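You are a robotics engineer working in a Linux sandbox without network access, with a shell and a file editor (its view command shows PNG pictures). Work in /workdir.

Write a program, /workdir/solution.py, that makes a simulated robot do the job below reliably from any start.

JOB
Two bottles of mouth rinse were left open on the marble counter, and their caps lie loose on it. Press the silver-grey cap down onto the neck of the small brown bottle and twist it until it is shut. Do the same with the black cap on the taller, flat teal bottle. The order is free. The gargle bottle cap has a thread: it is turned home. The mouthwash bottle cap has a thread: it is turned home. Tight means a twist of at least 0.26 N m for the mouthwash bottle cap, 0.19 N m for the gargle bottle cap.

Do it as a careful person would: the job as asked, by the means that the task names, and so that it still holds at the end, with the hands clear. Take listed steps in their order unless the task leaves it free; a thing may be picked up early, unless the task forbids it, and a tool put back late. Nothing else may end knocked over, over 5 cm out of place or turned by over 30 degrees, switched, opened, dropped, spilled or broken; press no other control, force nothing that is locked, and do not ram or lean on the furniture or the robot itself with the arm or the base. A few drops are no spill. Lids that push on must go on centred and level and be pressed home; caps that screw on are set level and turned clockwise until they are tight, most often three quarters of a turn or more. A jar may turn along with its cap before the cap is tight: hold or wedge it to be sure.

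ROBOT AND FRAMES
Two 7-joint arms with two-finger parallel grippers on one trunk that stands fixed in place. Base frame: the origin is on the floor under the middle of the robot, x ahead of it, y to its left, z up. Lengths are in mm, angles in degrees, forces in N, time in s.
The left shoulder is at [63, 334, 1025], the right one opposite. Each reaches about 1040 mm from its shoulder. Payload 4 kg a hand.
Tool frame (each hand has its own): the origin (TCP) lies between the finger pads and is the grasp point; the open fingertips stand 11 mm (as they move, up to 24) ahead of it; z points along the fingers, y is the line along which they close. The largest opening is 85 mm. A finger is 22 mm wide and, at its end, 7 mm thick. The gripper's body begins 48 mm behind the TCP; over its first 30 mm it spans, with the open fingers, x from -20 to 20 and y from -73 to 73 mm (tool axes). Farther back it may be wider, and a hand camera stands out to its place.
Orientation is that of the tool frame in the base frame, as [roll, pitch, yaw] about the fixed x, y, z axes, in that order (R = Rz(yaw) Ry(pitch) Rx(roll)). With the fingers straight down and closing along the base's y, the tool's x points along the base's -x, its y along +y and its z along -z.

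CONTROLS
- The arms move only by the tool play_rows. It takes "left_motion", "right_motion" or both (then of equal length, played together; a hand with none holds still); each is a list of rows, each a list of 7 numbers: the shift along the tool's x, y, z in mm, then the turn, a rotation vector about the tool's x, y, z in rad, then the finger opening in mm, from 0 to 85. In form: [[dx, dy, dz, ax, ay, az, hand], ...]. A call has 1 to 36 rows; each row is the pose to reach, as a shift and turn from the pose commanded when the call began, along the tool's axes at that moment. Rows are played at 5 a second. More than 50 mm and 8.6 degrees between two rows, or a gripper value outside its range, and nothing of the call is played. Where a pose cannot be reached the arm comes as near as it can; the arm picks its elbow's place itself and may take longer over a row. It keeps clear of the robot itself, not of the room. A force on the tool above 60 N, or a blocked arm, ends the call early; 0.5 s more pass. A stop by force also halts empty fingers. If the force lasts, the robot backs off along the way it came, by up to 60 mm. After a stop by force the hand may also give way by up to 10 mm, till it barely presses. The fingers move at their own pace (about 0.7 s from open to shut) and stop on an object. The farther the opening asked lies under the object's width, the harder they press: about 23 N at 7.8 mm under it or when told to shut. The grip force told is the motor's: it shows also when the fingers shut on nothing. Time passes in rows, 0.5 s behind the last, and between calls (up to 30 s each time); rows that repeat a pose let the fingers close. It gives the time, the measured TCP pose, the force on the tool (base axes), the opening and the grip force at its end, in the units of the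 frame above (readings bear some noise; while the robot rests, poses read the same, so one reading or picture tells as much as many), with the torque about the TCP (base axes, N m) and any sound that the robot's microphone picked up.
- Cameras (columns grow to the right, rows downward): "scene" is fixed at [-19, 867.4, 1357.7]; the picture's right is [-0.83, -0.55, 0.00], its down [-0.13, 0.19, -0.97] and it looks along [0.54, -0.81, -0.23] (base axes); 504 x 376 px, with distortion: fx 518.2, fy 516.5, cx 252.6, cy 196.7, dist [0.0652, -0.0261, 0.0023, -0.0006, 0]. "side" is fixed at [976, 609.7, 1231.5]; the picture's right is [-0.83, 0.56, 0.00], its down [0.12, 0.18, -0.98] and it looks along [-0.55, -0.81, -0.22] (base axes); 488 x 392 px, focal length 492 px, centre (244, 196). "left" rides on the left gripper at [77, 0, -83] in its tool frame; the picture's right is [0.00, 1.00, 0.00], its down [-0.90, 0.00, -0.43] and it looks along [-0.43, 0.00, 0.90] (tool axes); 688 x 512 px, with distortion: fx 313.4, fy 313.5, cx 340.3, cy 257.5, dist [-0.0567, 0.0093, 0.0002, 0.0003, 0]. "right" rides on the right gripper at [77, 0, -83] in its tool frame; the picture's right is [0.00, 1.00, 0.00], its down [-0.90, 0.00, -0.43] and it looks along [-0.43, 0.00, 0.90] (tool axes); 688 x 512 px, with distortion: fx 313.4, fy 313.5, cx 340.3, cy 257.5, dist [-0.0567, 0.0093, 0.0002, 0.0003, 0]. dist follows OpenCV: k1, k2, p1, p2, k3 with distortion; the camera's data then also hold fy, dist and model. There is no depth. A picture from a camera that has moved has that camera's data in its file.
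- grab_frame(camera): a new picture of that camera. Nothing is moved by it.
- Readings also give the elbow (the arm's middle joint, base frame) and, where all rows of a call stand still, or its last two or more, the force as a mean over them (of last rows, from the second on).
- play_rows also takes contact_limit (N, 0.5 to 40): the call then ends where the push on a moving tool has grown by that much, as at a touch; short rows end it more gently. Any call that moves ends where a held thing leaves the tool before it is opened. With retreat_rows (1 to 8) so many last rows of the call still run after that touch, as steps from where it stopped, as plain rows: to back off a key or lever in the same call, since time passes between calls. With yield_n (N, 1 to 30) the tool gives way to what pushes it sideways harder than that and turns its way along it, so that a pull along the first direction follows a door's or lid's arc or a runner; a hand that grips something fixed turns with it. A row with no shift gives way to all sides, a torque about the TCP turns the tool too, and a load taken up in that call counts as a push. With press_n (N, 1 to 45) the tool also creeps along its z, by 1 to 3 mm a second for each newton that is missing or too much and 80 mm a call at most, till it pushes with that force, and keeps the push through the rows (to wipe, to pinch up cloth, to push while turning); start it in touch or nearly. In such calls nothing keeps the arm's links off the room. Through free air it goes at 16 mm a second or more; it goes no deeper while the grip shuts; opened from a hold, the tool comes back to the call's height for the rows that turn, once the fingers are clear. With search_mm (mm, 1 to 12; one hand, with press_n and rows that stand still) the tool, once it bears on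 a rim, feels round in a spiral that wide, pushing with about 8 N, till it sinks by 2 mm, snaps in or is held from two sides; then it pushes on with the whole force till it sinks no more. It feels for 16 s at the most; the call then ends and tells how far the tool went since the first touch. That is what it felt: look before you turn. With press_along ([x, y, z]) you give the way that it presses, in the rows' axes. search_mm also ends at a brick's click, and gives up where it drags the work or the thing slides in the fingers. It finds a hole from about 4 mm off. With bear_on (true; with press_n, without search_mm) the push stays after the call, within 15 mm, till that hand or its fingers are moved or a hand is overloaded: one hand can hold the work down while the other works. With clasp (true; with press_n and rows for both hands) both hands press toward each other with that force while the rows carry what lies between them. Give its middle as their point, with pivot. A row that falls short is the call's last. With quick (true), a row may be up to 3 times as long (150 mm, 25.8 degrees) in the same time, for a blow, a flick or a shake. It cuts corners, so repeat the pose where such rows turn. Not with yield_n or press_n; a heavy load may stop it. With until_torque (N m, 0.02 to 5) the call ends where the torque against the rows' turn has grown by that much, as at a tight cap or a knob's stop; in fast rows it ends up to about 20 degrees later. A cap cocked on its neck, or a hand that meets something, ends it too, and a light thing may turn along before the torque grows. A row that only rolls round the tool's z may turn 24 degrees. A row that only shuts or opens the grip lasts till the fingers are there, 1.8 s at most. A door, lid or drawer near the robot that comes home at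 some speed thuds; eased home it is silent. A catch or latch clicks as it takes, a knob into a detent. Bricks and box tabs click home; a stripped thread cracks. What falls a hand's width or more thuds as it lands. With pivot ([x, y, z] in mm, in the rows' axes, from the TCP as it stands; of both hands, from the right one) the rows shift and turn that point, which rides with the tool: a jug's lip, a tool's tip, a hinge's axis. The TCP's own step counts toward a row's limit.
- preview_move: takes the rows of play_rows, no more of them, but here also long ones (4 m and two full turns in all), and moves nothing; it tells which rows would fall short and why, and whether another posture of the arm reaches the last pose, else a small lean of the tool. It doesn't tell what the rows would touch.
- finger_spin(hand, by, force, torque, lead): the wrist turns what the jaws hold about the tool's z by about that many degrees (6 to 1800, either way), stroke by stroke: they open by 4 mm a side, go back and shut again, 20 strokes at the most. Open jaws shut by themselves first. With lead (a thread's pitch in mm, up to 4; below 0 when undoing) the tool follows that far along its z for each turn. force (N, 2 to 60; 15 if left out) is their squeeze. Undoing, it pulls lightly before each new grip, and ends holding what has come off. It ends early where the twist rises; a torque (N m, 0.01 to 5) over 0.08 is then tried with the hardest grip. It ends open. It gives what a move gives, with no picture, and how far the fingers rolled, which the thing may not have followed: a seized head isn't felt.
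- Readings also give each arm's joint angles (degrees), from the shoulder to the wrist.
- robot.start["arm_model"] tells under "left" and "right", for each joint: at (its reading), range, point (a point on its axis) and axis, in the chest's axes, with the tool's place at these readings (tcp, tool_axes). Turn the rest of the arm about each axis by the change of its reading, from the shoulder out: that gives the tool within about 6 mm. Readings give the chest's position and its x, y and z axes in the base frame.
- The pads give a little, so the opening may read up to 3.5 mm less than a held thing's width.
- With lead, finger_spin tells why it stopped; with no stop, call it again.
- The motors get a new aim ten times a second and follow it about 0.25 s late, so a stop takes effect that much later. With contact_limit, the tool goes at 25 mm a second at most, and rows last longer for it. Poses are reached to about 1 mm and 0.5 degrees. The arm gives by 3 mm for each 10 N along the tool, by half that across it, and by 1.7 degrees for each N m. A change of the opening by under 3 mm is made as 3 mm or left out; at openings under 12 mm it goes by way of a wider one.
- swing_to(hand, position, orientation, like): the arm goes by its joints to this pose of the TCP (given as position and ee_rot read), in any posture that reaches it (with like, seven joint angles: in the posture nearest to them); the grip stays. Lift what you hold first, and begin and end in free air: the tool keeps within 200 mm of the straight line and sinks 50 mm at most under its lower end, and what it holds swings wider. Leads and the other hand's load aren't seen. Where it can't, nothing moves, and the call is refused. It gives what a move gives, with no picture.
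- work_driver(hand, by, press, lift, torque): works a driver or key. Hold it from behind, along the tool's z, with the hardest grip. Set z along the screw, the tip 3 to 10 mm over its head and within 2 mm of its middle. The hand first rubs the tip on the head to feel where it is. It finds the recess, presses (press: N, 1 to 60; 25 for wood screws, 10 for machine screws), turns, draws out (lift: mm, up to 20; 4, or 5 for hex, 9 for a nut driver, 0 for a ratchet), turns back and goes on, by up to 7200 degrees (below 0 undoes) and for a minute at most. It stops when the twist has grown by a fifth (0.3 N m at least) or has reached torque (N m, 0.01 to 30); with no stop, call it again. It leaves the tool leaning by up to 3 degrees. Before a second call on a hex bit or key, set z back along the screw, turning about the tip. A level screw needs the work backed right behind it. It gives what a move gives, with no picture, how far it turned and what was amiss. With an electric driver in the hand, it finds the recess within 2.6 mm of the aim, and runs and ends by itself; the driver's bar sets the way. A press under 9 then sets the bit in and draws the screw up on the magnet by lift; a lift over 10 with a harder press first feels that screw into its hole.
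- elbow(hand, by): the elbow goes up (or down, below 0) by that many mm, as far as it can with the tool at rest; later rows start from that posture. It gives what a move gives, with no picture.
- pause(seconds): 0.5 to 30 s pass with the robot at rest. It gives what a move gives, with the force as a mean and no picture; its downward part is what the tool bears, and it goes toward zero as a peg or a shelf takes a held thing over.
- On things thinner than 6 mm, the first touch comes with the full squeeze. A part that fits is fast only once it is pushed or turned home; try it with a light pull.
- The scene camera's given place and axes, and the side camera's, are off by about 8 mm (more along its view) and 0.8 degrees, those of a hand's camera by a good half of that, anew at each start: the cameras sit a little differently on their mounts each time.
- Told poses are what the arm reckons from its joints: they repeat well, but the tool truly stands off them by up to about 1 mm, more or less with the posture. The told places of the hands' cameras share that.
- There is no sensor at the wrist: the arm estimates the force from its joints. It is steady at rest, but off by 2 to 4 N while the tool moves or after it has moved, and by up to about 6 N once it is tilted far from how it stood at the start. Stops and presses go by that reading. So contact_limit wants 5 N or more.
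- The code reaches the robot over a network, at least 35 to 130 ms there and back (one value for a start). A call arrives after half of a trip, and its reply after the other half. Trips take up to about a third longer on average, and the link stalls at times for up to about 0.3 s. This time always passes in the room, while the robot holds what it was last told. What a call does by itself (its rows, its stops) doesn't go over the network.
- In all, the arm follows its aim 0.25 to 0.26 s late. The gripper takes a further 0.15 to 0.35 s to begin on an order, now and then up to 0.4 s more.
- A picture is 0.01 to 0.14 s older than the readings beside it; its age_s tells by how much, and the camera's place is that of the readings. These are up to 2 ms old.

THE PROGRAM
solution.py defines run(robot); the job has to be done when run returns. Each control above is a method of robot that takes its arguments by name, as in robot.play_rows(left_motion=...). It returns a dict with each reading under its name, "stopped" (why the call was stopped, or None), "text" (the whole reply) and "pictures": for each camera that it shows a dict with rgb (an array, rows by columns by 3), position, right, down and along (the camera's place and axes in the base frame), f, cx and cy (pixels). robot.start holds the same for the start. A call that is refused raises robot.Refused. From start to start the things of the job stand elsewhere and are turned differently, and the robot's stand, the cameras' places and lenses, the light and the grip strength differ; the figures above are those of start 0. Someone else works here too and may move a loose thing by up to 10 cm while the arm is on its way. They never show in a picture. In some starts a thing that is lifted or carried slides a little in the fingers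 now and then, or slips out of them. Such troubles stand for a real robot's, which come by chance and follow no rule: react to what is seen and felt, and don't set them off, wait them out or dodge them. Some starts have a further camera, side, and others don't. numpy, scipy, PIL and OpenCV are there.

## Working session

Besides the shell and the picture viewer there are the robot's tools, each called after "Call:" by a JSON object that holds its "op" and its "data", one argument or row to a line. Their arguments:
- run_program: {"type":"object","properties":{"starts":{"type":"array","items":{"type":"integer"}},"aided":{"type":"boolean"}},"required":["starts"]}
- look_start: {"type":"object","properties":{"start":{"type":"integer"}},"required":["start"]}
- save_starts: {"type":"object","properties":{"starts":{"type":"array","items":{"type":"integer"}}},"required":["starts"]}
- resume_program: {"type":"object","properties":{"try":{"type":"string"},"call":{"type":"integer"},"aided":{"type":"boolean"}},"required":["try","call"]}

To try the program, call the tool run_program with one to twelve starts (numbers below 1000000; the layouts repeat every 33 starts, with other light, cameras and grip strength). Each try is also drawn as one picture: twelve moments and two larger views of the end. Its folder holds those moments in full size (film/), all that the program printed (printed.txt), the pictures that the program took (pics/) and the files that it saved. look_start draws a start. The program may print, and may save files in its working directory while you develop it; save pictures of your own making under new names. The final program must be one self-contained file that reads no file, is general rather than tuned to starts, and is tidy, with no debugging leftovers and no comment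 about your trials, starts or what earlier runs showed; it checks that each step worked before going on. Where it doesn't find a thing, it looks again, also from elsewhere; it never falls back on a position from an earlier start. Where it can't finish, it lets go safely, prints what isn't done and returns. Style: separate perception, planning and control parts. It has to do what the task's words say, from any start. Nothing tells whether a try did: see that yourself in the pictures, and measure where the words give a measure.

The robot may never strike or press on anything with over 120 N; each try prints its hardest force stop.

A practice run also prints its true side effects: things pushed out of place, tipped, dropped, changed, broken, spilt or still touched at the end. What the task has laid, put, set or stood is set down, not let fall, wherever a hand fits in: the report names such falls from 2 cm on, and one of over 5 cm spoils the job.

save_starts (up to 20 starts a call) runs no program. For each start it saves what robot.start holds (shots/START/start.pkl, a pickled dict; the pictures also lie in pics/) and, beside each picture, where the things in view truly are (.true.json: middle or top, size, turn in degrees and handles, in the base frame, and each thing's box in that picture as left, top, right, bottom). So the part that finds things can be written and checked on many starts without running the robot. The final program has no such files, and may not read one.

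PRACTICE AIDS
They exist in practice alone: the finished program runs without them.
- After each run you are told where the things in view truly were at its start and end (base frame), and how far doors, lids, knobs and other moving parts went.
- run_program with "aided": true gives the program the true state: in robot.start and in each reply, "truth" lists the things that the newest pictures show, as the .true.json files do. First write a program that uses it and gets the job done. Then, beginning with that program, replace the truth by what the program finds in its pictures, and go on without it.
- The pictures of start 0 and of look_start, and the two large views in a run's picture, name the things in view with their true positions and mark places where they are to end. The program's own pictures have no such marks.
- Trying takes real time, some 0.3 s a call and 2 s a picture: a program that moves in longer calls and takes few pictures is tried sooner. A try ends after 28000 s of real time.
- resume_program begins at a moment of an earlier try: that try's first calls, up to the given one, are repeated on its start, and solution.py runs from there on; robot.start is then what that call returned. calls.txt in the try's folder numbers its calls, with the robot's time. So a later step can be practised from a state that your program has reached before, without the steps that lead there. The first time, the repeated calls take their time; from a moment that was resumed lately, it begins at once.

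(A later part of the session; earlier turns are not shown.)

```bash
cd /workdir; pkill -f stress.py; cat /tmp/s.txt | tail -40; wc -l src/*.py
```

```text
5 L5 gargC[147. 190.] 620 1120s gl gCl gr! R gr mCr ml!  
6 L6 moutC[  39. -158.] 570.0 14s gr! ml mCr ml! R ml  
7 L7 garg[260.  16.] 570.0 2s gr! ml!  
8 L8 garg[238.  61.] 570.0 2s gr! ml!  
9 L9 garg[191. 161.] 570.0 4s gr! ml!  
10 L10 mout[ 93. -39.] 570.0 2s gr! ml!  
11 L11 mout[141. -43.] 520.0 2s gr! ml!  
12 L12 gargC[146. 151.] 570.0 2s gr! ml!  
13 L13 moutC[ 133. -142.] 620 4s gr! mCr ml!  
14 L14 garg[137. 141.] 620 8s gr! mr mCr ml! R mr  
15 L15 garg[187. -15.] 570.0 2s gr! ml ml! R ml  
16 L16 garg[110.  44.] 570.0 2s gr! ml ml! R ml  
17 L17 mout[198. -62.] 620.0 6s gr! mCr ml!  
18 L18 mout[ 178. -104.] 570.0 1s gr! ml!  
19 L19 gargC[ 72. 215.] 620 2s gr! mCr ml!  
20 L0 moutC[ 130. -174.] 620 10s gr! mr mCr ml! R mr  
21 L1 garg[102.  26.] 570.0 3s gr! mr ml! R mr  
22 L2 garg[222. 184.] 520.0 9s gl gr! R gl ml!  
23 L3 garg[165.  41.] 570.0 3s gr! ml ml! R ml  
24 L4 mout[140. -14.] 570.0 6s gCl gl gr! R gl ml!  
25 L5 mout[250. -85.] 620 13s gr! mCr ml!  
26 L6 gargC[ 97. 192.] 570.0 3s gr! ml ml! R ml  
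27 L7 moutC[  47. -143.] 570.0 10s gr! mCr ml!  
28 L8 garg[244.   5.] 570.0 3s gr! ml ml! R ml  
29 L9 garg[164.  69.] 570.0 1s gr! ml!  
30 L10 garg[145. 123.] 570.0 1s gr! ml!  
31 L11 mout[279.  -4.] 520.0 4s gr! ml ml! R ml  
32 L12 mout[ 124. -132.] 570.0 2s gr! ml!  
33 L13 gargC[ 27. 141.] 620 10s gr! mCr ml!  
34 L14 moutC[ 111. -203.] 620 8s gr! mr mCr ml! R mr  
35 L15 garg[234. 116.] 570.0 3s gl gr! R gl ml!  
36 L16 garg[135.  45.] 570.0 2s gr! ml ml! R ml  
37 L17 garg[146.  -7.] 620.0 6s gr! mCr ml!  
38 L18 mout[265. -71.] 570.0 3s gr! ml ml! R ml  
39 L19 mout[124. -67.] 620 14s gr! mr mCr ml! R mr  
  225 src/10_models.py
  566 src/20_perception.py
  455 src/30_planning.py
  139 src/40_control.py
  339 src/50_job.py
 1724 total
```

```bash
cd /workdir; cat src/10_models.py src/20_perception.py
```

```text
"""Screws the loose caps onto the gargle bottle and the mouthwash bottle.

One hand takes a bottle by its body, stands it near the front of the counter, where a hand
that points down can reach it, and holds it there. The other hand fetches the cap, centres it
over the neck as the holding hand's camera sees it, presses it on and turns it tight. The
bottle then goes back to its place.

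Parts: models, perception, planning, control, and the job itself. Units: mm, degrees, N, N m.
"""
import itertools
from dataclasses import dataclass, field, replace
from functools import lru_cache

import cv2
import numpy as np
from scipy import ndimage, optimize
from scipy.spatial.transform import Rotation

# ======================================================================================
# Models: the robot, the things of the job, and what is known of the counter
# ======================================================================================

LEFT, RIGHT = "left", "right"
HANDS = (LEFT, RIGHT)
OTHER = {LEFT: RIGHT, RIGHT: LEFT}
SIDE = {LEFT: 1.0, RIGHT: -1.0}
SHOULDER = {hand: np.array([63.0, 334.0 * SIDE[hand], 1025.0]) for hand in HANDS}
UPPER_ARM, FOREARM, WRIST_TO_TCP = 421.0, 314.0, 310.0
WIDE_OPEN = 85.0
UP = np.array([0.0, 0.0, 1.0])


class Trouble(Exception):
    """A step did not work out; the text says what was seen or felt."""


def wrap(angle, period=360.0):
    return (angle + period / 2) % period - period / 2


def unit(vectors):
    return vectors / np.maximum(np.linalg.norm(vectors, axis=-1, keepdims=True), 1e-9)


def level(heading):
    """The horizontal unit vector with this heading."""
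    angle = np.radians(heading)
    return np.stack([np.cos(angle), np.sin(angle), np.zeros_like(angle)], axis=-1)


def bearing(vectors):
    return np.degrees(np.arctan2(vectors[..., 1], vectors[..., 0]))


def make_pose(point, heading, pitch):
    """A tool pose: the TCP, then where the fingers point. The camera is on the upper side."""
    return np.array([*point, heading, pitch], dtype=float)


def shifted(pose, shift):
    return pose + np.array([*shift, 0.0, 0.0])


def tool_axes(poses):
    """The tool's x, y and z axes as the columns of a matrix, for one pose or many."""
    ahead, pitch = level(poses[..., 3]), np.radians(poses[..., 4:5])
    z = ahead * np.cos(pitch) - UP * np.sin(pitch)
    x = ahead * np.sin(pitch) + UP * np.cos(pitch)
    return np.stack([x, np.cross(z, x), z], axis=-1)


@lru_cache(maxsize=None)
def hand_boxes(opening):
    """Boxes around the parts of a hand in its tool frame, as (box, low or high corner, xyz)."""
    half = opening / 2
    tip = 11 + 12.5 * np.sqrt(1 - (opening / WIDE_OPEN) ** 2)
    finger = [((-11, half, -27), (11, half + 8, tip)),
              ((-14, half, -38), (14, half + 18, -20)),
              ((-20, half - 6, -50), (20, 73, -34))]
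    mirrored = [((a[0], -b[1], a[2]), (b[0], -a[1], b[2])) for a, b in finger]
    body = [((-20, -73, -95), (20, 73, -48)),
            ((-36, -38, -150), (36, 38, -95)),
            ((-57, -18, -122), (-20, 18, -85)),
            ((36, -25, -125), (97, 25, -84)),
            ((0, -45, -165), (80, 45, -141)),
            ((-44, -44, -355), (44, 44, -150))]
    return np.array(finger + mirrored + body, dtype=float)


@lru_cache(maxsize=None)
def hand_points(opening):
    """Points on the faces of the hand's boxes."""
    points = []
    for low, high in hand_boxes(opening):
        spacing = max(14.0, min(high - low) / 3)
        ticks = [np.linspace(a, b, int(np.ceil((b - a) / spacing)) + 1) for a, b in zip(low, high)]
        grid = np.stack(np.meshgrid(*ticks), axis=-1).reshape(-1, 3)
        points.append(grid[((grid == low) | (grid == high)).any(axis=1)])
    return np.vstack(points)


@dataclass(frozen=True)
class Shape:
    """An upright thing, by its sections: (height, half length, half width) from the foot up."""
    name: str
    sections: tuple

    @property
    def height(self):
        return self.sections[-1][0]

    @property
    def width(self):
        return 2 * self.sections[0][2]

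    @property
    def is_flat(self):
        return self.sections[0][1] > self.sections[0][2]

    def halves(self, heights):
        levels, lengths, widths = np.transpose(self.sections)
        return np.interp(heights, levels, lengths), np.interp(heights, levels, widths)


GARGLE = Shape("gargle bottle", (
    (0, 27, 27), (82, 27, 27), (108, 16.5, 16.5), (108.1, 13, 13), (124, 13, 13)))
MOUTHWASH = Shape("mouthwash bottle", (
    (0, 40, 21), (157, 40, 21), (190, 16.5, 16.5), (190.1, 13, 13), (206.5, 13, 13)))
GREY_CAP = Shape("gargle bottle cap", ((0, 17, 17), (20, 17, 17)))
BLACK_CAP = Shape("mouthwash bottle cap", ((0, 17, 17), (20, 17, 17)))
CAPS = (GREY_CAP, BLACK_CAP)
CAP_RADIUS, CAP_HEIGHT = 17.0, 20.0


@dataclass(frozen=True)
class Job:
    """`holds` are the ways to hold the bottle for capping, as (pitch, height of the grip, how far
    the axis lies ahead of the TCP): all but level, or the camera is in the capping hand's way."""
    bottle: Shape
    cap: Shape
    holds: tuple
    tight: float

    def seated_cap(self, bottle):
        """The cap as it sits on this bottle, with its rim at the neck's foot."""
        return Thing(self.cap, bottle.foot + self.bottle.sections[-3][0] * UP)


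JOBS = (Job(GARGLE, GREY_CAP, holds=((10.0, 56.0, 8.0), (4.0, 69.0, 7.0)), tight=0.19),
        Job(MOUTHWASH, BLACK_CAP, holds=((10.0, 133.0, 9.0), (3.0, 146.0, 9.0)), tight=0.26))


@dataclass(frozen=True, eq=False)
class Thing:
    """A shape that stands somewhere: the middle of its foot, and the heading of its length."""
    shape: Shape
    foot: np.ndarray
    yaw: float = 0.0
    capped: bool = False

    def envelope(self, heights):
        """Half length and half width, with room for a cap on the neck."""
        return np.maximum(self.shape.halves(heights), CAP_RADIUS)

    @property
    def top(self):
        return self.shape.height + (0.0 if self.shape in CAPS else 4.0)

    def distance(self, points):
        local = points - self.foot
        along, across = local @ level(self.yaw), local @ level(self.yaw + 90.0)
        length, width = self.envelope(local[..., 2])
        beside = np.hypot(np.maximum(np.abs(along) - (length - width), 0), across) - width
        above = local[..., 2] - self.top
        return np.where(above > 0, np.hypot(np.maximum(beside, 0), above), beside)

    def points(self):
        """Points on the envelope."""
        heights = np.linspace(0, self.top, int(self.top / 20) + 1)[:, None, None]
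        length, width = self.envelope(heights)
        turns = np.arange(15.0, 360.0, 30.0)
        ends = np.sign(np.cos(np.radians(turns)))[:, None] * level(self.yaw)
        around = level(turns + self.yaw) * width + ends * (length - width)
        return (self.foot + around + heights * UP).reshape(-1, 3)


class Clutter:
    """Whatever else stands on the counter, as heights over a grid."""
    CELL = 6.0
    LAYERS = 56

    def __init__(self, corner, heights):
        self.corner, self.heights = np.asarray(corner, dtype=float), heights
        free = (np.arange(self.LAYERS) + 0.5) * self.CELL > heights[..., None]
        free[-1] = False
        self.field = (ndimage.distance_transform_edt(free) - 0.5) * self.CELL

    def distance(self, points):
        cells = np.floor((points - self.corner) / self.CELL).astype(int)
        inside = np.clip(cells, 0, np.array(self.field.shape) - 1)
        beyond = np.linalg.norm(cells - inside, axis=-1) * self.CELL
        return np.hypot(np.maximum(self.field[tuple(np.moveaxis(inside, -1, 0))], 0), beyond)


@dataclass(frozen=True, eq=False)
class World:
    """The counter's top and front edge, the clutter, the things of the job by their shape, and
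    the grip poses that haven't worked out."""
    top: float
    edge: float
    clutter: Clutter
    things: dict = field(default_factory=dict)
    failed: tuple = ()

    def with_thing(self, thing):
        return replace(self, things={**self.things, thing.shape: thing})

    def without(self, shape):
        return replace(self, things={s: t for s, t in self.things.items() if s != shape})

    def levelled(self, top):
        """The same world, with a better measure of the counter's height."""
        return replace(self, top=top, things={shape: replace(thing, foot=np.append(thing.foot[:2], top))
                                              for shape, thing in self.things.items()})


# ======================================================================================
# Perception: the hand cameras' true mounts, the counter, the things and the clutter
# ======================================================================================


def blur(image, sigma):
    return cv2.GaussianBlur(image, (0, 0), sigma)


def lookup(image, pixels):
    """The image's values at pixels, which may have any leading shape."""
    flat = np.ascontiguousarray(pixels, dtype=np.float32).reshape(-1, 2)
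    padded = np.vstack([flat, np.zeros((1024 - len(flat) % 1024, 2), np.float32)]).reshape(-1, 1024, 2)
    values = cv2.remap(image, padded, None, cv2.INTER_LINEAR, borderMode=cv2.BORDER_CONSTANT)
    return values.reshape(-1, *image.shape[2:])[:len(flat)].reshape(*pixels.shape[:-1], *image.shape[2:])


def ramp(values, zero, one):
    return np.clip((values - zero) / (one - zero), 0, 1)


def grid_of(*ticks):
    return np.stack(np.meshgrid(*ticks, indexing="ij"), axis=-1)


class Camera:
    """A lens at a place; the columns of `axes` are the picture's right, down and along."""

    def __init__(self, picture, position, axes):
        self.position, self.axes = position, axes
        self.focal = np.array([picture["f"], picture.get("fy", picture["f"])], dtype=float)
        self.centre = np.array([picture["cx"], picture["cy"]], dtype=float)
        self.distortion = np.array(picture.get("dist", np.zeros(5)), dtype=float)

    def flatten(self, points):
        """Points on the plane one unit ahead of the lens, kept within a wide cone."""
        local = (points - self.position) @ self.axes
        return np.clip(local[..., :2] / np.maximum(local[..., 2:], 1e-3), -2.5, 2.5)

    def project(self, points):
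        flat = self.flatten(points)
        x, y = flat[..., 0], flat[..., 1]
        k1, k2, p1, p2, k3 = self.distortion
        r2 = np.minimum(x * x + y * y, 2.6)
        radial = 1 + r2 * (k1 + r2 * (k2 + r2 * k3))
        bent = np.stack([x * radial + 2 * p1 * x * y + p2 * (r2 + 2 * x * x),
                         y * radial + 2 * p2 * x * y + p1 * (r2 + 2 * y * y)], axis=-1)
        return bent * self.focal + self.centre

    def bearings(self, pixels):
        """Unit rays through pixels, in the camera's axes."""
        flat = ((pixels - self.centre) / self.focal).reshape(-1, 1, 2)
        flat = cv2.undistortPoints(flat, np.eye(3), self.distortion).reshape(-1, 2)
        return unit(np.column_stack([flat, np.ones(len(flat))]))


class View:
    """A picture from a hand, with the tool's place and the fingers' opening at that time."""

    def __init__(self, hand, picture, position, axes, opening):
        self.hand, self.picture, self.opening = hand, picture, opening
        self.tool_position, self.tool_axes = position, axes
        self.rgb = np.asarray(picture["rgb"], dtype=np.float32)
        told = Rotation.from_matrix(np.column_stack([picture[key] for key in ("right", "down", "along")]))
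        self.told_mount = axes.T @ (np.asarray(picture["position"]) - position), axes.T @ told.as_matrix()
        self.mount(*self.told_mount)

    def mount(self, position, axes):
        """Places the camera by its mount, given in the tool frame."""
        self.camera = Camera(self.picture, self.tool_position + self.tool_axes @ position, self.tool_axes @ axes)
        self.open_sight = np.ones(self.rgb.shape[:2], np.float32)
        for low, high in hand_boxes(round(min(self.opening, WIDE_OPEN)))[:7]:
            corners = grid_of(*np.linspace(low, high, 5).T) @ self.tool_axes.T + self.tool_position
            self.cover(self.open_sight, corners, 3)

    def cover(self, mask, points, border):
        """Clears a mask where a convex thing shows, with a border in pixels."""
        points = points.reshape(-1, 3)
        points = points[(points - self.camera.position) @ self.camera.axes[:, 2] > 5]
        if len(points):
            hull = cv2.convexHull(np.round(self.camera.project(points)).astype(np.int32))
            cv2.fillConvexPoly(mask, hull, 0)
            cv2.polylines(mask, [hull], True, 0, 2 * border + 1)

    def sees(self, points):
        return lookup(self.open_sight, self.camera.project(points)) > 0.99

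    def balance(self, white):
        """Sets up brightness and tint, relative to the counter's colour."""
        logs = np.log((blur(self.rgb, 0.8) + 8) / (white + 8))
        self.bright = np.exp(logs.mean(axis=2))
        self.red, self.blue = logs[..., 0] - logs[..., 1], logs[..., 2] - logs[..., 1]
        self.tints = {shape: look.tint(self).astype(np.float32) for shape, look in LOOKS.items()}
        self._slopes = {}

    def steps(self, points, normals, shape, sigma):
        """The steps of three shades and of a shape's tint across an edge, at its points."""
        if (shape, sigma) not in self._slopes:
            shades = [self.bright, 2 * self.bright * self.red, 2 * self.bright * self.blue, self.tints[shape]]
            smooth = blur(np.dstack(shades).astype(np.float32), sigma)
            self._slopes[shape, sigma] = [
                cv2.Sobel(smooth, cv2.CV_32F, *order, scale=np.hypot(sigma, 1.0) * 2.5 / 8)
                for order in ((1, 0), (0, 1))]
        pixels = self.camera.project(points)
        across, down = (lookup(slope, pixels) for slope in self._slopes[shape, sigma])
        return across * normals[:, :1] + down * normals[:, 1:]

    def sharpness(self, points, normals, shape, sigma):
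        """How well an edge shows, from 0 to 1: a faint edge all along beats a few strong bits."""
        steps = np.linalg.norm(self.steps(points, normals, shape, sigma)[..., :3], axis=-1)
        return (steps / (steps + 0.1)).sum(axis=-1) / (len(normals) + 20)


# ---- calibration ----

def pad_edges():
    """Points on the edges of the open finger pads (tool frame), and the ways to their dark sides."""
    lines = [((-11, 42.5, -20), (-11, 42.5, 5), (1, 0, 0), 12),
             ((-6, 42.5, 11.7), (6, 42.5, 11.7), (0, 0, -1), 6),
             ((11, 43.8, -23), (11, 43.8, 4), (0, -1, 0), 12),
             ((10.3, 43.4, 9.6), (10.3, 47.5, 9.6), (0, 0, -1), 6)]
    points, alongs, darks = (np.vstack(part) for part in zip(*[
        (np.linspace(a, b, count), np.tile(np.subtract(b, a), (count, 1)), np.tile(dark, (count, 1)))
        for a, b, dark, count in lines]))
    return [np.vstack([part, part * (1, -1, 1)]) for part in (points, alongs, darks)]


def find_pad_edges(views):
    """Where one hand's pictures show the pads' edges: tool points, pixels and edge normals."""
    view = views[0]
    camera = Camera(view.picture, *view.told_mount)
< truncated lines 358-507 >
....red, view.blue), 0.17, 0.11),
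                    0.45)}


def parts_of(thing):
    """The parts that show: on a capped bottle, the cap in place of the neck."""
    parts = LOOKS[thing.shape].parts
    if not thing.capped:
        return parts
    body, neck, *others = parts
    return body, tuple((neck[0][0] + height, *halves) for height, *halves in CAP_SIDE), *others


def solid(thing, sections):
    """Points round the sections of a part."""
    heights, lengths, widths = np.transpose(sections)[..., None]
    power = np.where(lengths > widths, 2 / SQUARENESS, 1.0)
    turns = np.radians(np.arange(0.0, 360.0, 4.0))
    along, across = (np.sign(wave(turns)) * np.abs(wave(turns)) ** power for wave in (np.cos, np.sin))
    return (thing.foot + (lengths * along)[..., None] * level(thing.yaw) + heights[..., None] * UP
            + (widths * across)[..., None] * level(thing.yaw + 90.0)).reshape(-1, 3)


def contour(camera, points):
    """Evenly spaced points on a convex part's outline, and their outward normals in the picture."""
    flat = camera.flatten(points)
    hull = cv2.convexHull(flat.astype(np.float32), returnPoints=False)[:, 0]
    hull = np.append(hull, hull[0])
    run = np.append(0, np.cumsum(np.linalg.norm(np.diff(flat[hull], axis=0), axis=1)))
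    count = int(np.clip(run[-1] * camera.focal[0] / 3, 40, 130))
    marks = np.linspace(0, run[-1], count, endpoint=False)
    here, ahead = (np.column_stack([np.interp(marks + lead, run, axis) for axis in points[hull].T])
                   for lead in (0.0, 1e-4))
    return here, unit(camera.project(ahead) - camera.project(here))[:, ::-1] * (1, -1)


def outline(view, thing, parts):
    """The edges of a thing's parts that a view shows: points and normals."""
    camera, found = view.camera, []
    for part in parts:
        points, normals = contour(camera, solid(thing, part))
        shown = view.sees(points)
        for other in () if LOOKS[thing.shape].overlaid else set(parts) - {part}:
            hull = cv2.convexHull(camera.project(solid(thing, other)).astype(np.float32))
            shown &= [cv2.pointPolygonTest(hull, tuple(pixel), True) < 1 for pixel in camera.project(points)]
        found.append((points[shown], normals[shown]))
    return [np.vstack(column) for column in zip(*found)]


def edge_scores(view, thing, shifts, step):
    """How well a view bears the thing's outline out, with the thing moved by each shift.
    `step` is the spacing of the shifts: the wider, the more blur, and the more the colour counts."""
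    pixels_per_mm = view.camera.focal[0] / np.linalg.norm(thing.foot + thing.top / 2 * UP - view.camera.position)
    sigma = 2.0 ** np.clip(np.round(np.log2(0.5 * step * pixels_per_mm)), 0, 3) * 0.8
    points, normals = outline(view, thing, parts_of(thing))
    scores = view.sharpness(points + shifts[:, None], normals, thing.shape, sigma)
    if step > 0.9:
        points, normals = outline(view, thing, [LOOKS[thing.shape].patch])
        fading = -view.steps(points + shifts[:, None], normals, thing.shape, sigma)[..., 3]
        scores += (step / 4) ** 2 * fading.sum(axis=1) / (len(points) + 20)
    return scores


def fit(views, thing, step, count, rise=0.0, turn=0.0):
    """Moves a thing to where its outline lies on the pictures' edges, from coarse to fine: by about
    `count` steps across the counter, `rise` up or down and `turn` in yaw. Also returns the score."""
    height = thing.foot[2]
    turns = np.arange(-turn, turn + 1, 10.0) if turn and thing.shape.is_flat else np.zeros(1)
    lifting = False
    while step > 0.15:
        ticks = np.arange(-count, count + 1) * step
        lifts = ticks[(np.abs(thing.foot[2] + ticks - height) <= rise) & lifting | (ticks == 0)]
        shifts = grid_of(ticks, ticks, lifts).reshape(-1, 3)
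        tries = [replace(thing, yaw=thing.yaw + angle) for angle in turns]
        scores = np.array([sum(edge_scores(view, turned, shifts, step) for view in views) for turned in tries])
        best_try, best_shift = np.unravel_index(scores.argmax(), scores.shape)
        thing = replace(tries[best_try], foot=thing.foot + shifts[best_shift])
        step, count, lifting = step / 2, 4 if rise else 3, True
        turns = np.linspace(-4, 4, 5) * step if len(turns) > 1 else turns
    return thing, scores.max() / len(views)


def colour_support(views, thing):
    """How much more of the thing's colour there is just inside its patch's outline than outside."""
    gains = []
    for view in views:
        points, normals = outline(view, thing, [LOOKS[thing.shape].patch])
        pixels = view.camera.project(points)
        gap = 4.0 * view.camera.focal[0] / np.linalg.norm(points - view.camera.position, axis=1, keepdims=True)
        inside, outside = (lookup(view.tints[thing.shape], pixels + side * gap * normals) for side in (-1, 1))
        gains.append(inside - outside)
    gains = np.concatenate(gains)
    return gains.sum() / (len(gains) + 10)


def colour_peaks(views, shape, top, edge):
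    """The few places on the counter where the pictures agree best on a shape's colour."""
    feet = grid_of(edge + np.arange(0.0, 380.0, 5.0), np.arange(-420.0, 421.0, 5.0), [top])[:, :, 0]
    height = LOOKS[shape].patch[-1][0] - 4.0
    ring = level(np.arange(0.0, 360.0, 45.0))
    scores, counts = np.zeros((2, *feet.shape[:2]))
    for view in views:
        core, around = (lookup(view.tints[shape], view.camera.project(
            feet[:, :, None] + height * UP + radius * ring)).mean(axis=-1) for radius in (8.0, shape.width))
        shown = view.sees(feet + height * UP)
        scores += shown * (core - 0.7 * around)
        counts += shown
    scores = blur(scores / (counts + 1.0), 1.0)
    peaks = np.argwhere((scores == ndimage.maximum_filter(scores, 9)) & (scores > 0.12))
    return [feet[tuple(peak)] for peak in sorted(peaks, key=lambda peak: -scores[tuple(peak)])[:3]]


# ---- a cap in the fingers ----

PAD_FACE = np.array([0.6, 5.55])      # its edges, outward from the gripping face


def find_fingers(view, other, shape):
    """Where a view shows the TCP of the other hand, which is shut on a cap: by the light, crisp
    side faces of its pads. This leaves the errors of both arms' told poses out."""
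    facing = np.sign((view.camera.position - other.tool_position) @ other.tool_axes[:, 0])
    sides = (other.opening / 2 + PAD_FACE[:, None]) * (1, -1)
    lines = grid_of([11 * facing], sides.ravel(), np.arange(4.0, 19.0))[0].reshape(-1, 3)
    points = lines @ other.tool_axes.T + other.tool_position
    points = points[view.sees(points)]
    normals = unit(view.camera.project(points + other.tool_axes[:, 2]) - view.camera.project(points))[:, ::-1] * (1, -1)
    shift = np.zeros(3)
    for span, sigma in ((3.5, 1.6), (0.7, 0.8)):
        ticks = np.linspace(-span, span, 25)
        shifts = shift + grid_of(ticks, ticks, [0.0]).reshape(-1, 3)
        shift = shifts[view.sharpness(points + shifts[:, None], normals, shape, sigma).argmax()]
    return other.tool_position + shift


def find_held_cap(views, tcps, shape, below):
    """From the TCP, which each view has at its own place, to the middle of a held cap's rim, and
    how well the cap shows. The jaws keep it midway; `below` is where it is expected."""
    x_axis, offset = views[-1].tool_axes[:, 0], -below * UP
    for span, sigma in ((10.0, 1.6), (1.2, 0.8)):
        ticks = np.linspace(-span, span, 31)
        shifts = grid_of(ticks, ticks).reshape(-1, 2) @ np.array([x_axis, UP])
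        scores = 0.0
        for view, tcp in zip(views, tcps):
            points, normals = contour(view.camera, solid(Thing(shape, tcp + offset), CAP_SIDE))
            arcs = np.abs(normals[:, 1]) > 0.6
            arcs &= (normals[:, 1] > 0) | (view is views[-1])
            scores = scores + view.sharpness(points[arcs] + shifts[:, None], normals[arcs], shape, sigma)
        offset = offset + shifts[scores.argmax()]
    return offset, scores.max() / len(views)


# ---- the clutter ----

MAP_STEP = 2.0
UNKNOWN_HEIGHT = 260.0
WORK_DEPTH, WORK_FLANK = 350.0, 180.0      # the work area: from the edge, and beside the things


def survey_plane(views, things, plane):
    """For each view: where it has the plane in sight, where the things of the job hide it, and
    where it shows the marble's colour."""
    masks = []
    for view in views:
        pixels, free = view.camera.project(plane), np.ones_like(view.open_sight)
        for thing in things:
            view.cover(free, thing.points(), 4)
        bright, red, blue, free = (lookup(image, pixels) for image in (view.bright, view.red, view.blue, free))
        shown, plain = view.sees(plane), (bright > 0.5) & (np.hypot(red, blue) < 0.08)
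        masks.append((shown, shown & (free < 0.99), shown & (free >= 0.99) & plain))
    return np.swapaxes(masks, 0, 1)


def map_clutter(views, things, top, edge, flanks):
    """Where most views show another colour than the marble's, something stands, as high as the
    lowest point through which a camera sees the counter. White things don't show that way, so
    all that lies outside the work area counts as taken."""
    plane = grid_of(edge + np.arange(1.0, 500.0, MAP_STEP), np.arange(-659.0, 660.0, MAP_STEP), [top])[:, :, 0]
    shown, hidden, plain = survey_plane(views, things, plane)
    coloured = (shown & ~hidden & ~plain).sum(axis=0) > 2.5 * plain.sum(axis=0) + 0.4 * hidden.sum(axis=0)
    coloured &= plane[..., 0] > edge + 12
    for thing in things:
        coloured &= thing.distance(plane) > 10.0
    coloured = ndimage.binary_dilation(ndimage.binary_erosion(coloured, iterations=4), iterations=5)
    spacing = int(Clutter.CELL / MAP_STEP)
    feet, taken = plane[1::spacing, 1::spacing], coloured[1::spacing, 1::spacing]
    heights = UNKNOWN_HEIGHT * taken
    for view, bare in zip(views, (plain & ~coloured).astype(np.float32)):
        eye = view.camera.position
        for height in np.arange(Clutter.CELL, min(UNKNOWN_HEIGHT, eye[2] - top - 40), Clutter.CELL):
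            hits = eye + (feet + height * UP - eye) * (eye[2] - top) / (eye[2] - top - height)
            clear = lookup(bare, ((hits - plane[0, 0]) / MAP_STEP)[..., 1::-1]) > 0.99
            heights[clear] = np.minimum(heights[clear], height)
    heights = ndimage.maximum_filter(heights, 5) * taken
    outside = (feet[..., 0] > edge + WORK_DEPTH) | (feet[..., 1] < flanks[0]) | (feet[..., 1] > flanks[1])
    heights[outside] = UNKNOWN_HEIGHT
    front = 25
    return Clutter(plane[0, 0] - (1 + front * Clutter.CELL, 1, 0), np.pad(heights, ((front, 0), (0, 0))))


# ---- all of it together ----

CLEAR_OUTLINE = 0.32       # the least edge score of a thing that is really there
TRACKING_REACH = 25.0


class Eyes:
    """Tells from the hands' pictures where things are. The first survey sets it up."""

    def __init__(self):
        self.mounts = self.whites = self.plane = self.edge = self.flanks = None

    def set_up(self, views):
        self.mounts, spots = calibrate(views)
        self.plane, self.edge = find_counter(views, spots)
        self.whites = {hand: counter_colour([view for view in views if view.hand == hand], self.plane, self.edge)
                       for hand in HANDS}

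    def prepare(self, view):
        view.mount(*self.mounts[view.hand])
        view.balance(self.whites[view.hand])
        return view

    def search(self, views, shape):
        """The thing of this shape that stands on the counter, or None."""
        fits = [fit(views, Thing(shape, foot), 4.0, 3, turn=90.0)
                for foot in colour_peaks(views, shape, self.plane, self.edge)]
        supports = [colour_support(views, thing) * (score > CLEAR_OUTLINE) for thing, score in fits]
        if supports and max(supports) > LOOKS[shape].telling:
            return fits[np.argmax(supports)][0]
        return None

    def survey(self, views, before):
        """The world as both hands' pictures show it. `before` is the last one, if there is one:
        it has the better measure of the counter's height, and the turns that don't show."""
        if self.whites is None:
            self.set_up(views)
        views, things = [self.prepare(view) for view in views], []
        for job in JOBS:
            bottle = self.search(views, job.bottle)
            if bottle and self.wears_cap(views, job, bottle):
                things.append(fit(views, replace(bottle, capped=True), 1.4, 3, turn=10.0)[0])
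            else:
                things += filter(None, (bottle, self.search(views, job.cap)))
        if not things:
            raise Trouble("neither bottles nor caps show")
        sides = [thing.foot[1] for thing in things]
        flanks = self.flanks or (min(sides) - WORK_FLANK, max(sides) + WORK_FLANK)
        if len(things) == 2 * len(JOBS):
            self.flanks = flanks
        world = World(self.plane, self.edge, map_clutter(views, things, self.plane, self.edge, flanks))
        for thing in things:
            known = before.things.get(thing.shape, thing) if before else thing
            world = world.with_thing(replace(thing, yaw=known.yaw + thing.shape.is_flat * wrap(thing.yaw - known.yaw, 180)))
        return replace(world.levelled(before.top), failed=before.failed) if before else world

    @staticmethod
    def wears_cap(views, job, bottle):
        return colour_support(views, job.seated_cap(bottle)) > 0.3

    @staticmethod
    def track(view, thing, close):
        """The thing near where it is expected, or None. From close by, a bottle's height shows, too.
        One picture tells little of the distance, so the expected place wins in case of doubt."""
        rise = 4.0 if close and thing.shape not in CAPS else 0.0
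        found = []
        for step, count in ((4.0, 5), (1.6, 12), (1.3, 3)):
            seen, score = fit([view], thing, step, count, rise, turn=10.0)
            support, moved = colour_support([view], seen), np.linalg.norm(seen.foot - thing.foot)
            if score > CLEAR_OUTLINE and support > 0.1 and moved < TRACKING_REACH:
                found.append((score + 0.1 * support - 0.004 * moved, seen))
        return max(found, key=lambda merit_and_thing: merit_and_thing[0])[1] if found else None

    def has_gone(self, view, thing):
        """Whether a view has a thing's place in sight, and doesn't show it there."""
        in_sight = view.sees(solid(thing, LOOKS[thing.shape].patch)).mean() > 0.8
        return in_sight and self.track(view, thing, close=False) is None

    @staticmethod
    def held_cap(holder_view, capper_view, shape, below):
        """The middle of a held cap's rim as the holder sees it, and the way to there from the TCP."""
        tcp = find_fingers(holder_view, capper_view, shape)
        offset, score = find_held_cap([holder_view, capper_view], [tcp, capper_view.tool_position], shape, below)
        if score < 0.25:
            raise Trouble(f"the {shape.name} doesn't show in the fingers")
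        return tcp + offset, offset
```

```bash
cd /workdir; sed -n 130,285p src/20_perception.py
```

```text
    """Where one hand's pictures show the pads' edges: tool points, pixels and edge normals."""
    view = views[0]
    camera = Camera(view.picture, *view.told_mount)
    grey = np.mean([v.rgb.mean(axis=2) for v in views], axis=0)
    points, alongs, darks = pad_edges()
    tangents = unit(camera.project(points + 0.05 * alongs) - camera.project(points))
    normals = tangents[:, ::-1] * (1, -1)
    normals *= np.sign(((camera.project(points) - camera.project(points + darks)) * normals).sum(axis=1))[:, None]

    def rise(image, pixels, reach):
        return lookup(image, pixels + reach * normals) - lookup(image, pixels - reach * normals)

    shift = np.zeros(3)
    for span, sigma in ((18.0, 3.0), (3.0, 1.2), (0.7, 0.7)):
        shifts = shift + grid_of(*[np.linspace(-span, span, 19)] * 3).reshape(-1, 3) @ camera.axes.T
        rises = rise(blur(np.log(grey + 8), sigma), camera.project(points + shifts[:, None]), sigma)
        shift = shifts[np.minimum(rises, 0.6).sum(axis=1).argmax()]
    offsets = np.linspace(-2.5, 2.5, 51)[:, None, None]
    pixels = camera.project(points + shift) + offsets * normals
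    best = rise(blur(grey, 0.7), pixels, 0.7).argmax(axis=0)
    return points, pixels[best, np.arange(len(points))], normals


def match_features(views):
    """Pairs of rays to the same spot, as (first view, second view, rays in the one, in the other)."""
    sift, found = cv2.SIFT_create(2000, contrastThreshold=0.012), []
    for view in views:
        grey = cv2.createCLAHE(2.0, (4, 4)).apply(blur(view.rgb.mean(axis=2), 0.7).astype(np.uint8))
        keys, marks = sift.detectAndCompute(grey, cv2.erode(view.open_sight, np.ones((41, 41))).astype(np.uint8))
        found.append((view.camera.bearings(np.array([key.pt for key in keys])), marks))
    pairs = []
    for a, b in itertools.combinations(range(len(views)), 2):
        matches = [(best.queryIdx, best.trainIdx)
                   for best, second in cv2.BFMatcher().knnMatch(found[a][1], found[b][1], 2)
                   if best.distance < 0.8 * second.distance]
        if matches:
            first, second = np.transpose(matches)
            pairs.append((views[a], views[b], found[a][0][first], found[b][0][second]))
    return pairs


def ray_misses(a, b, rays_a, rays_b):
    """By how many pixels pairs of rays from two cameras fail to meet."""
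    rays_a, rays_b, base = rays_a @ a.axes.T, rays_b @ b.axes.T, unit(b.position - a.position)
    spread_ = np.hypot(*(np.linalg.norm(np.cross(base, rays), axis=1) for rays in (rays_a, rays_b)))
    return a.focal[0] * (np.cross(rays_a, rays_b) @ base) / spread_


def calibrate(views):
    """The cameras' true mounts, from the finger pads and from spots that several pictures share,
    and the points in the room that these spots are."""
    by_hand = {hand: [view for view in views if view.hand == hand] for hand in HANDS}
    pads = {hand: find_pad_edges(by_hand[hand]) for hand in HANDS}
    pairs = []
    for a, b, rays_a, rays_b in match_features(views):
        near = np.abs(ray_misses(a.camera, b.camera, rays_a, rays_b)) < 14
        pairs.append((a, b, rays_a[near], rays_b[near]))

    def mounts_of(errors):
        return {hand: (by_hand[hand][0].told_mount[0] + error[:3],
                       by_hand[hand][0].told_mount[1] @ Rotation.from_rotvec(error[3:], degrees=True).as_matrix())
                for hand, error in zip(HANDS, errors.reshape(2, 6))}

    def misses(errors):
        mounts = mounts_of(errors)
        cameras = {view: Camera(view.picture, view.tool_position + view.tool_axes @ mounts[view.hand][0],
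                                view.tool_axes @ mounts[view.hand][1]) for view in views}
        parts = [ray_misses(cameras[a], cameras[b], *rays) for a, b, *rays in pairs]
        for hand, (points, pixels, normals) in pads.items():
            shown = Camera(by_hand[hand][0].picture, *mounts[hand]).project(points)
            parts.append(np.tile(((shown - pixels) * normals).sum(axis=1), 2))
        return np.concatenate([*parts, errors * np.tile([0.03] * 3 + [0.4] * 3, 2)])

    errors = np.zeros(12)
    for scale in (10.0, 2.0, 0.5):
        errors = optimize.least_squares(misses, errors, loss="cauchy", f_scale=scale).x
    mounts = mounts_of(errors)
    for view in views:
        view.mount(*mounts[view.hand])
    spots = []
    for a, b, rays_a, rays_b in pairs:
        met = np.abs(ray_misses(a.camera, b.camera, rays_a, rays_b)) < 1
        rays_a, rays_b = rays_a[met] @ a.camera.axes.T, rays_b[met] @ b.camera.axes.T
        normal = np.cross(rays_a, rays_b)
        depths = (np.cross(b.camera.position - a.camera.position, rays_b) * normal).sum(1) / (normal ** 2).sum(1)
        spots.append((a.camera.position + depths[:, None] * rays_a)[np.linalg.norm(normal, axis=1) > 0.25])
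    return mounts, np.vstack(spots)


# ---- the counter ----

def find_counter(views, spots):
    """The height of the counter's top and the x of its front edge."""
    heights = spots[(spots[:, 2] > 600) & (spots[:, 2] < 1050), 2]
    if len(heights) < 40:
        raise Trouble("the counter doesn't show")
    top = heights[(np.abs(heights[:, None] - heights) < 2.5).sum(axis=1).argmax()]
    top = np.median(heights[np.abs(heights - top) < 4])
    xs = np.arange(380.0, 720.0, 2.0)
    plane = grid_of(xs, np.arange(-300.0, 301.0, 10.0), [top])[:, :, 0]
    rises = np.zeros(len(xs))
    for view in views:
        grey = blur(np.log(view.rgb.mean(axis=2) + 8), 1.0)
        ahead, behind = (plane + (side, 0, 0) for side in (4, -4))
        rise = lookup(grey, view.camera.project(ahead)) - lookup(grey, view.camera.project(behind))
        rises += (np.clip(rise, -0.3, 0.3) * view.sees(ahead) * view.sees(behind)).sum(axis=1)
    return float(top), float(xs[ndimage.gaussian_filter1d(rises, 1.5).argmax()])


def counter_colour(views, top, edge):
    plane = grid_of(edge + np.arange(15.0, 300.0, 8.0), np.arange(-280.0, 281.0, 8.0), [top]).reshape(-1, 3)
    return np.median(np.vstack([lookup(view.rgb, view.camera.project(plane[view.sees(plane)]))
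                                for view in views]), axis=0)


# ---- the things ----

@dataclass(frozen=True)
class Look:
    """How a shape shows: `parts` are convex, given by sections like the shape's own, `patch` is
    a part that has the thing's colour all over, `tint` tells how much each pixel has of it, and
    `telling` is the colour support that tells the thing from all else on the counter."""
    parts: tuple
    patch: tuple
    tint: object
    telling: float
    overlaid: bool = False      # whether one part's outline shows within another's


def neutral(view, most):
    """Grey and black look bluish beside the warm marble."""
    cool = blur(view.blue - view.red, 1.0)
    return ramp(cool, 0.025, 0.055) * ramp(cool, most + 0.06, most)


CAP_SIDE = ((0, 16.7, 16.7), (18.6, 16.7, 16.7), (20, 15.2, 15.2))
CAP_FACE = ((19, 16.4, 16.4),)
GARGLE_BODY = ((1, 26.5, 26.5), (83, 26.5, 26.5), (108.2, 16.9, 16.9))
GARGLE_NECK = ((108.2, 12.5, 12.5), (124, 12.5, 12.5))
MOUTHWASH_BODY = ((0, 38.8, 20.6), (159, 38.8, 20.6), (189.5, 19.3, 9.7))
MOUTHWASH_NECK = ((188.8, 12.9, 12.9), (206, 12.9, 12.9))
LIQUID = ((99, 38.2, 20.1),)
SQUARENESS = 2.5       # of the flat bottle's section; an ellipse has 2
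LOOKS = {
    GARGLE: Look((GARGLE_BODY, GARGLE_NECK), GARGLE_BODY[1:],
                 lambda view: ramp(view.bright, 0.55, 0.4) * ramp(view.red - view.blue, 0.08, 0.2), 0.16),
    MOUTHWASH: Look((MOUTHWASH_BODY, MOUTHWASH_NECK, LIQUID), LIQUID,
                    lambda view: ramp(-view.red, 0.2, 0.55) * ramp(view.blue, 0.06, 0.0), 0.16, overlaid=True),
    GREY_CAP: Look((CAP_SIDE, CAP_FACE), CAP_SIDE,
                   lambda view: neutral(view, 0.12) * ramp(view.bright, 0.28, 0.4) * ramp(view.bright, 1.35, 1.2),
                   0.47, overlaid=True),
    BLACK_CAP: Look((CAP_SIDE,), CAP_SIDE,
                    lambda view: ramp(view.bright, 0.65, 0.4) * ramp(np.hypot(view.red, view.blue), 0.17, 0.11),
                    0.45)}
```

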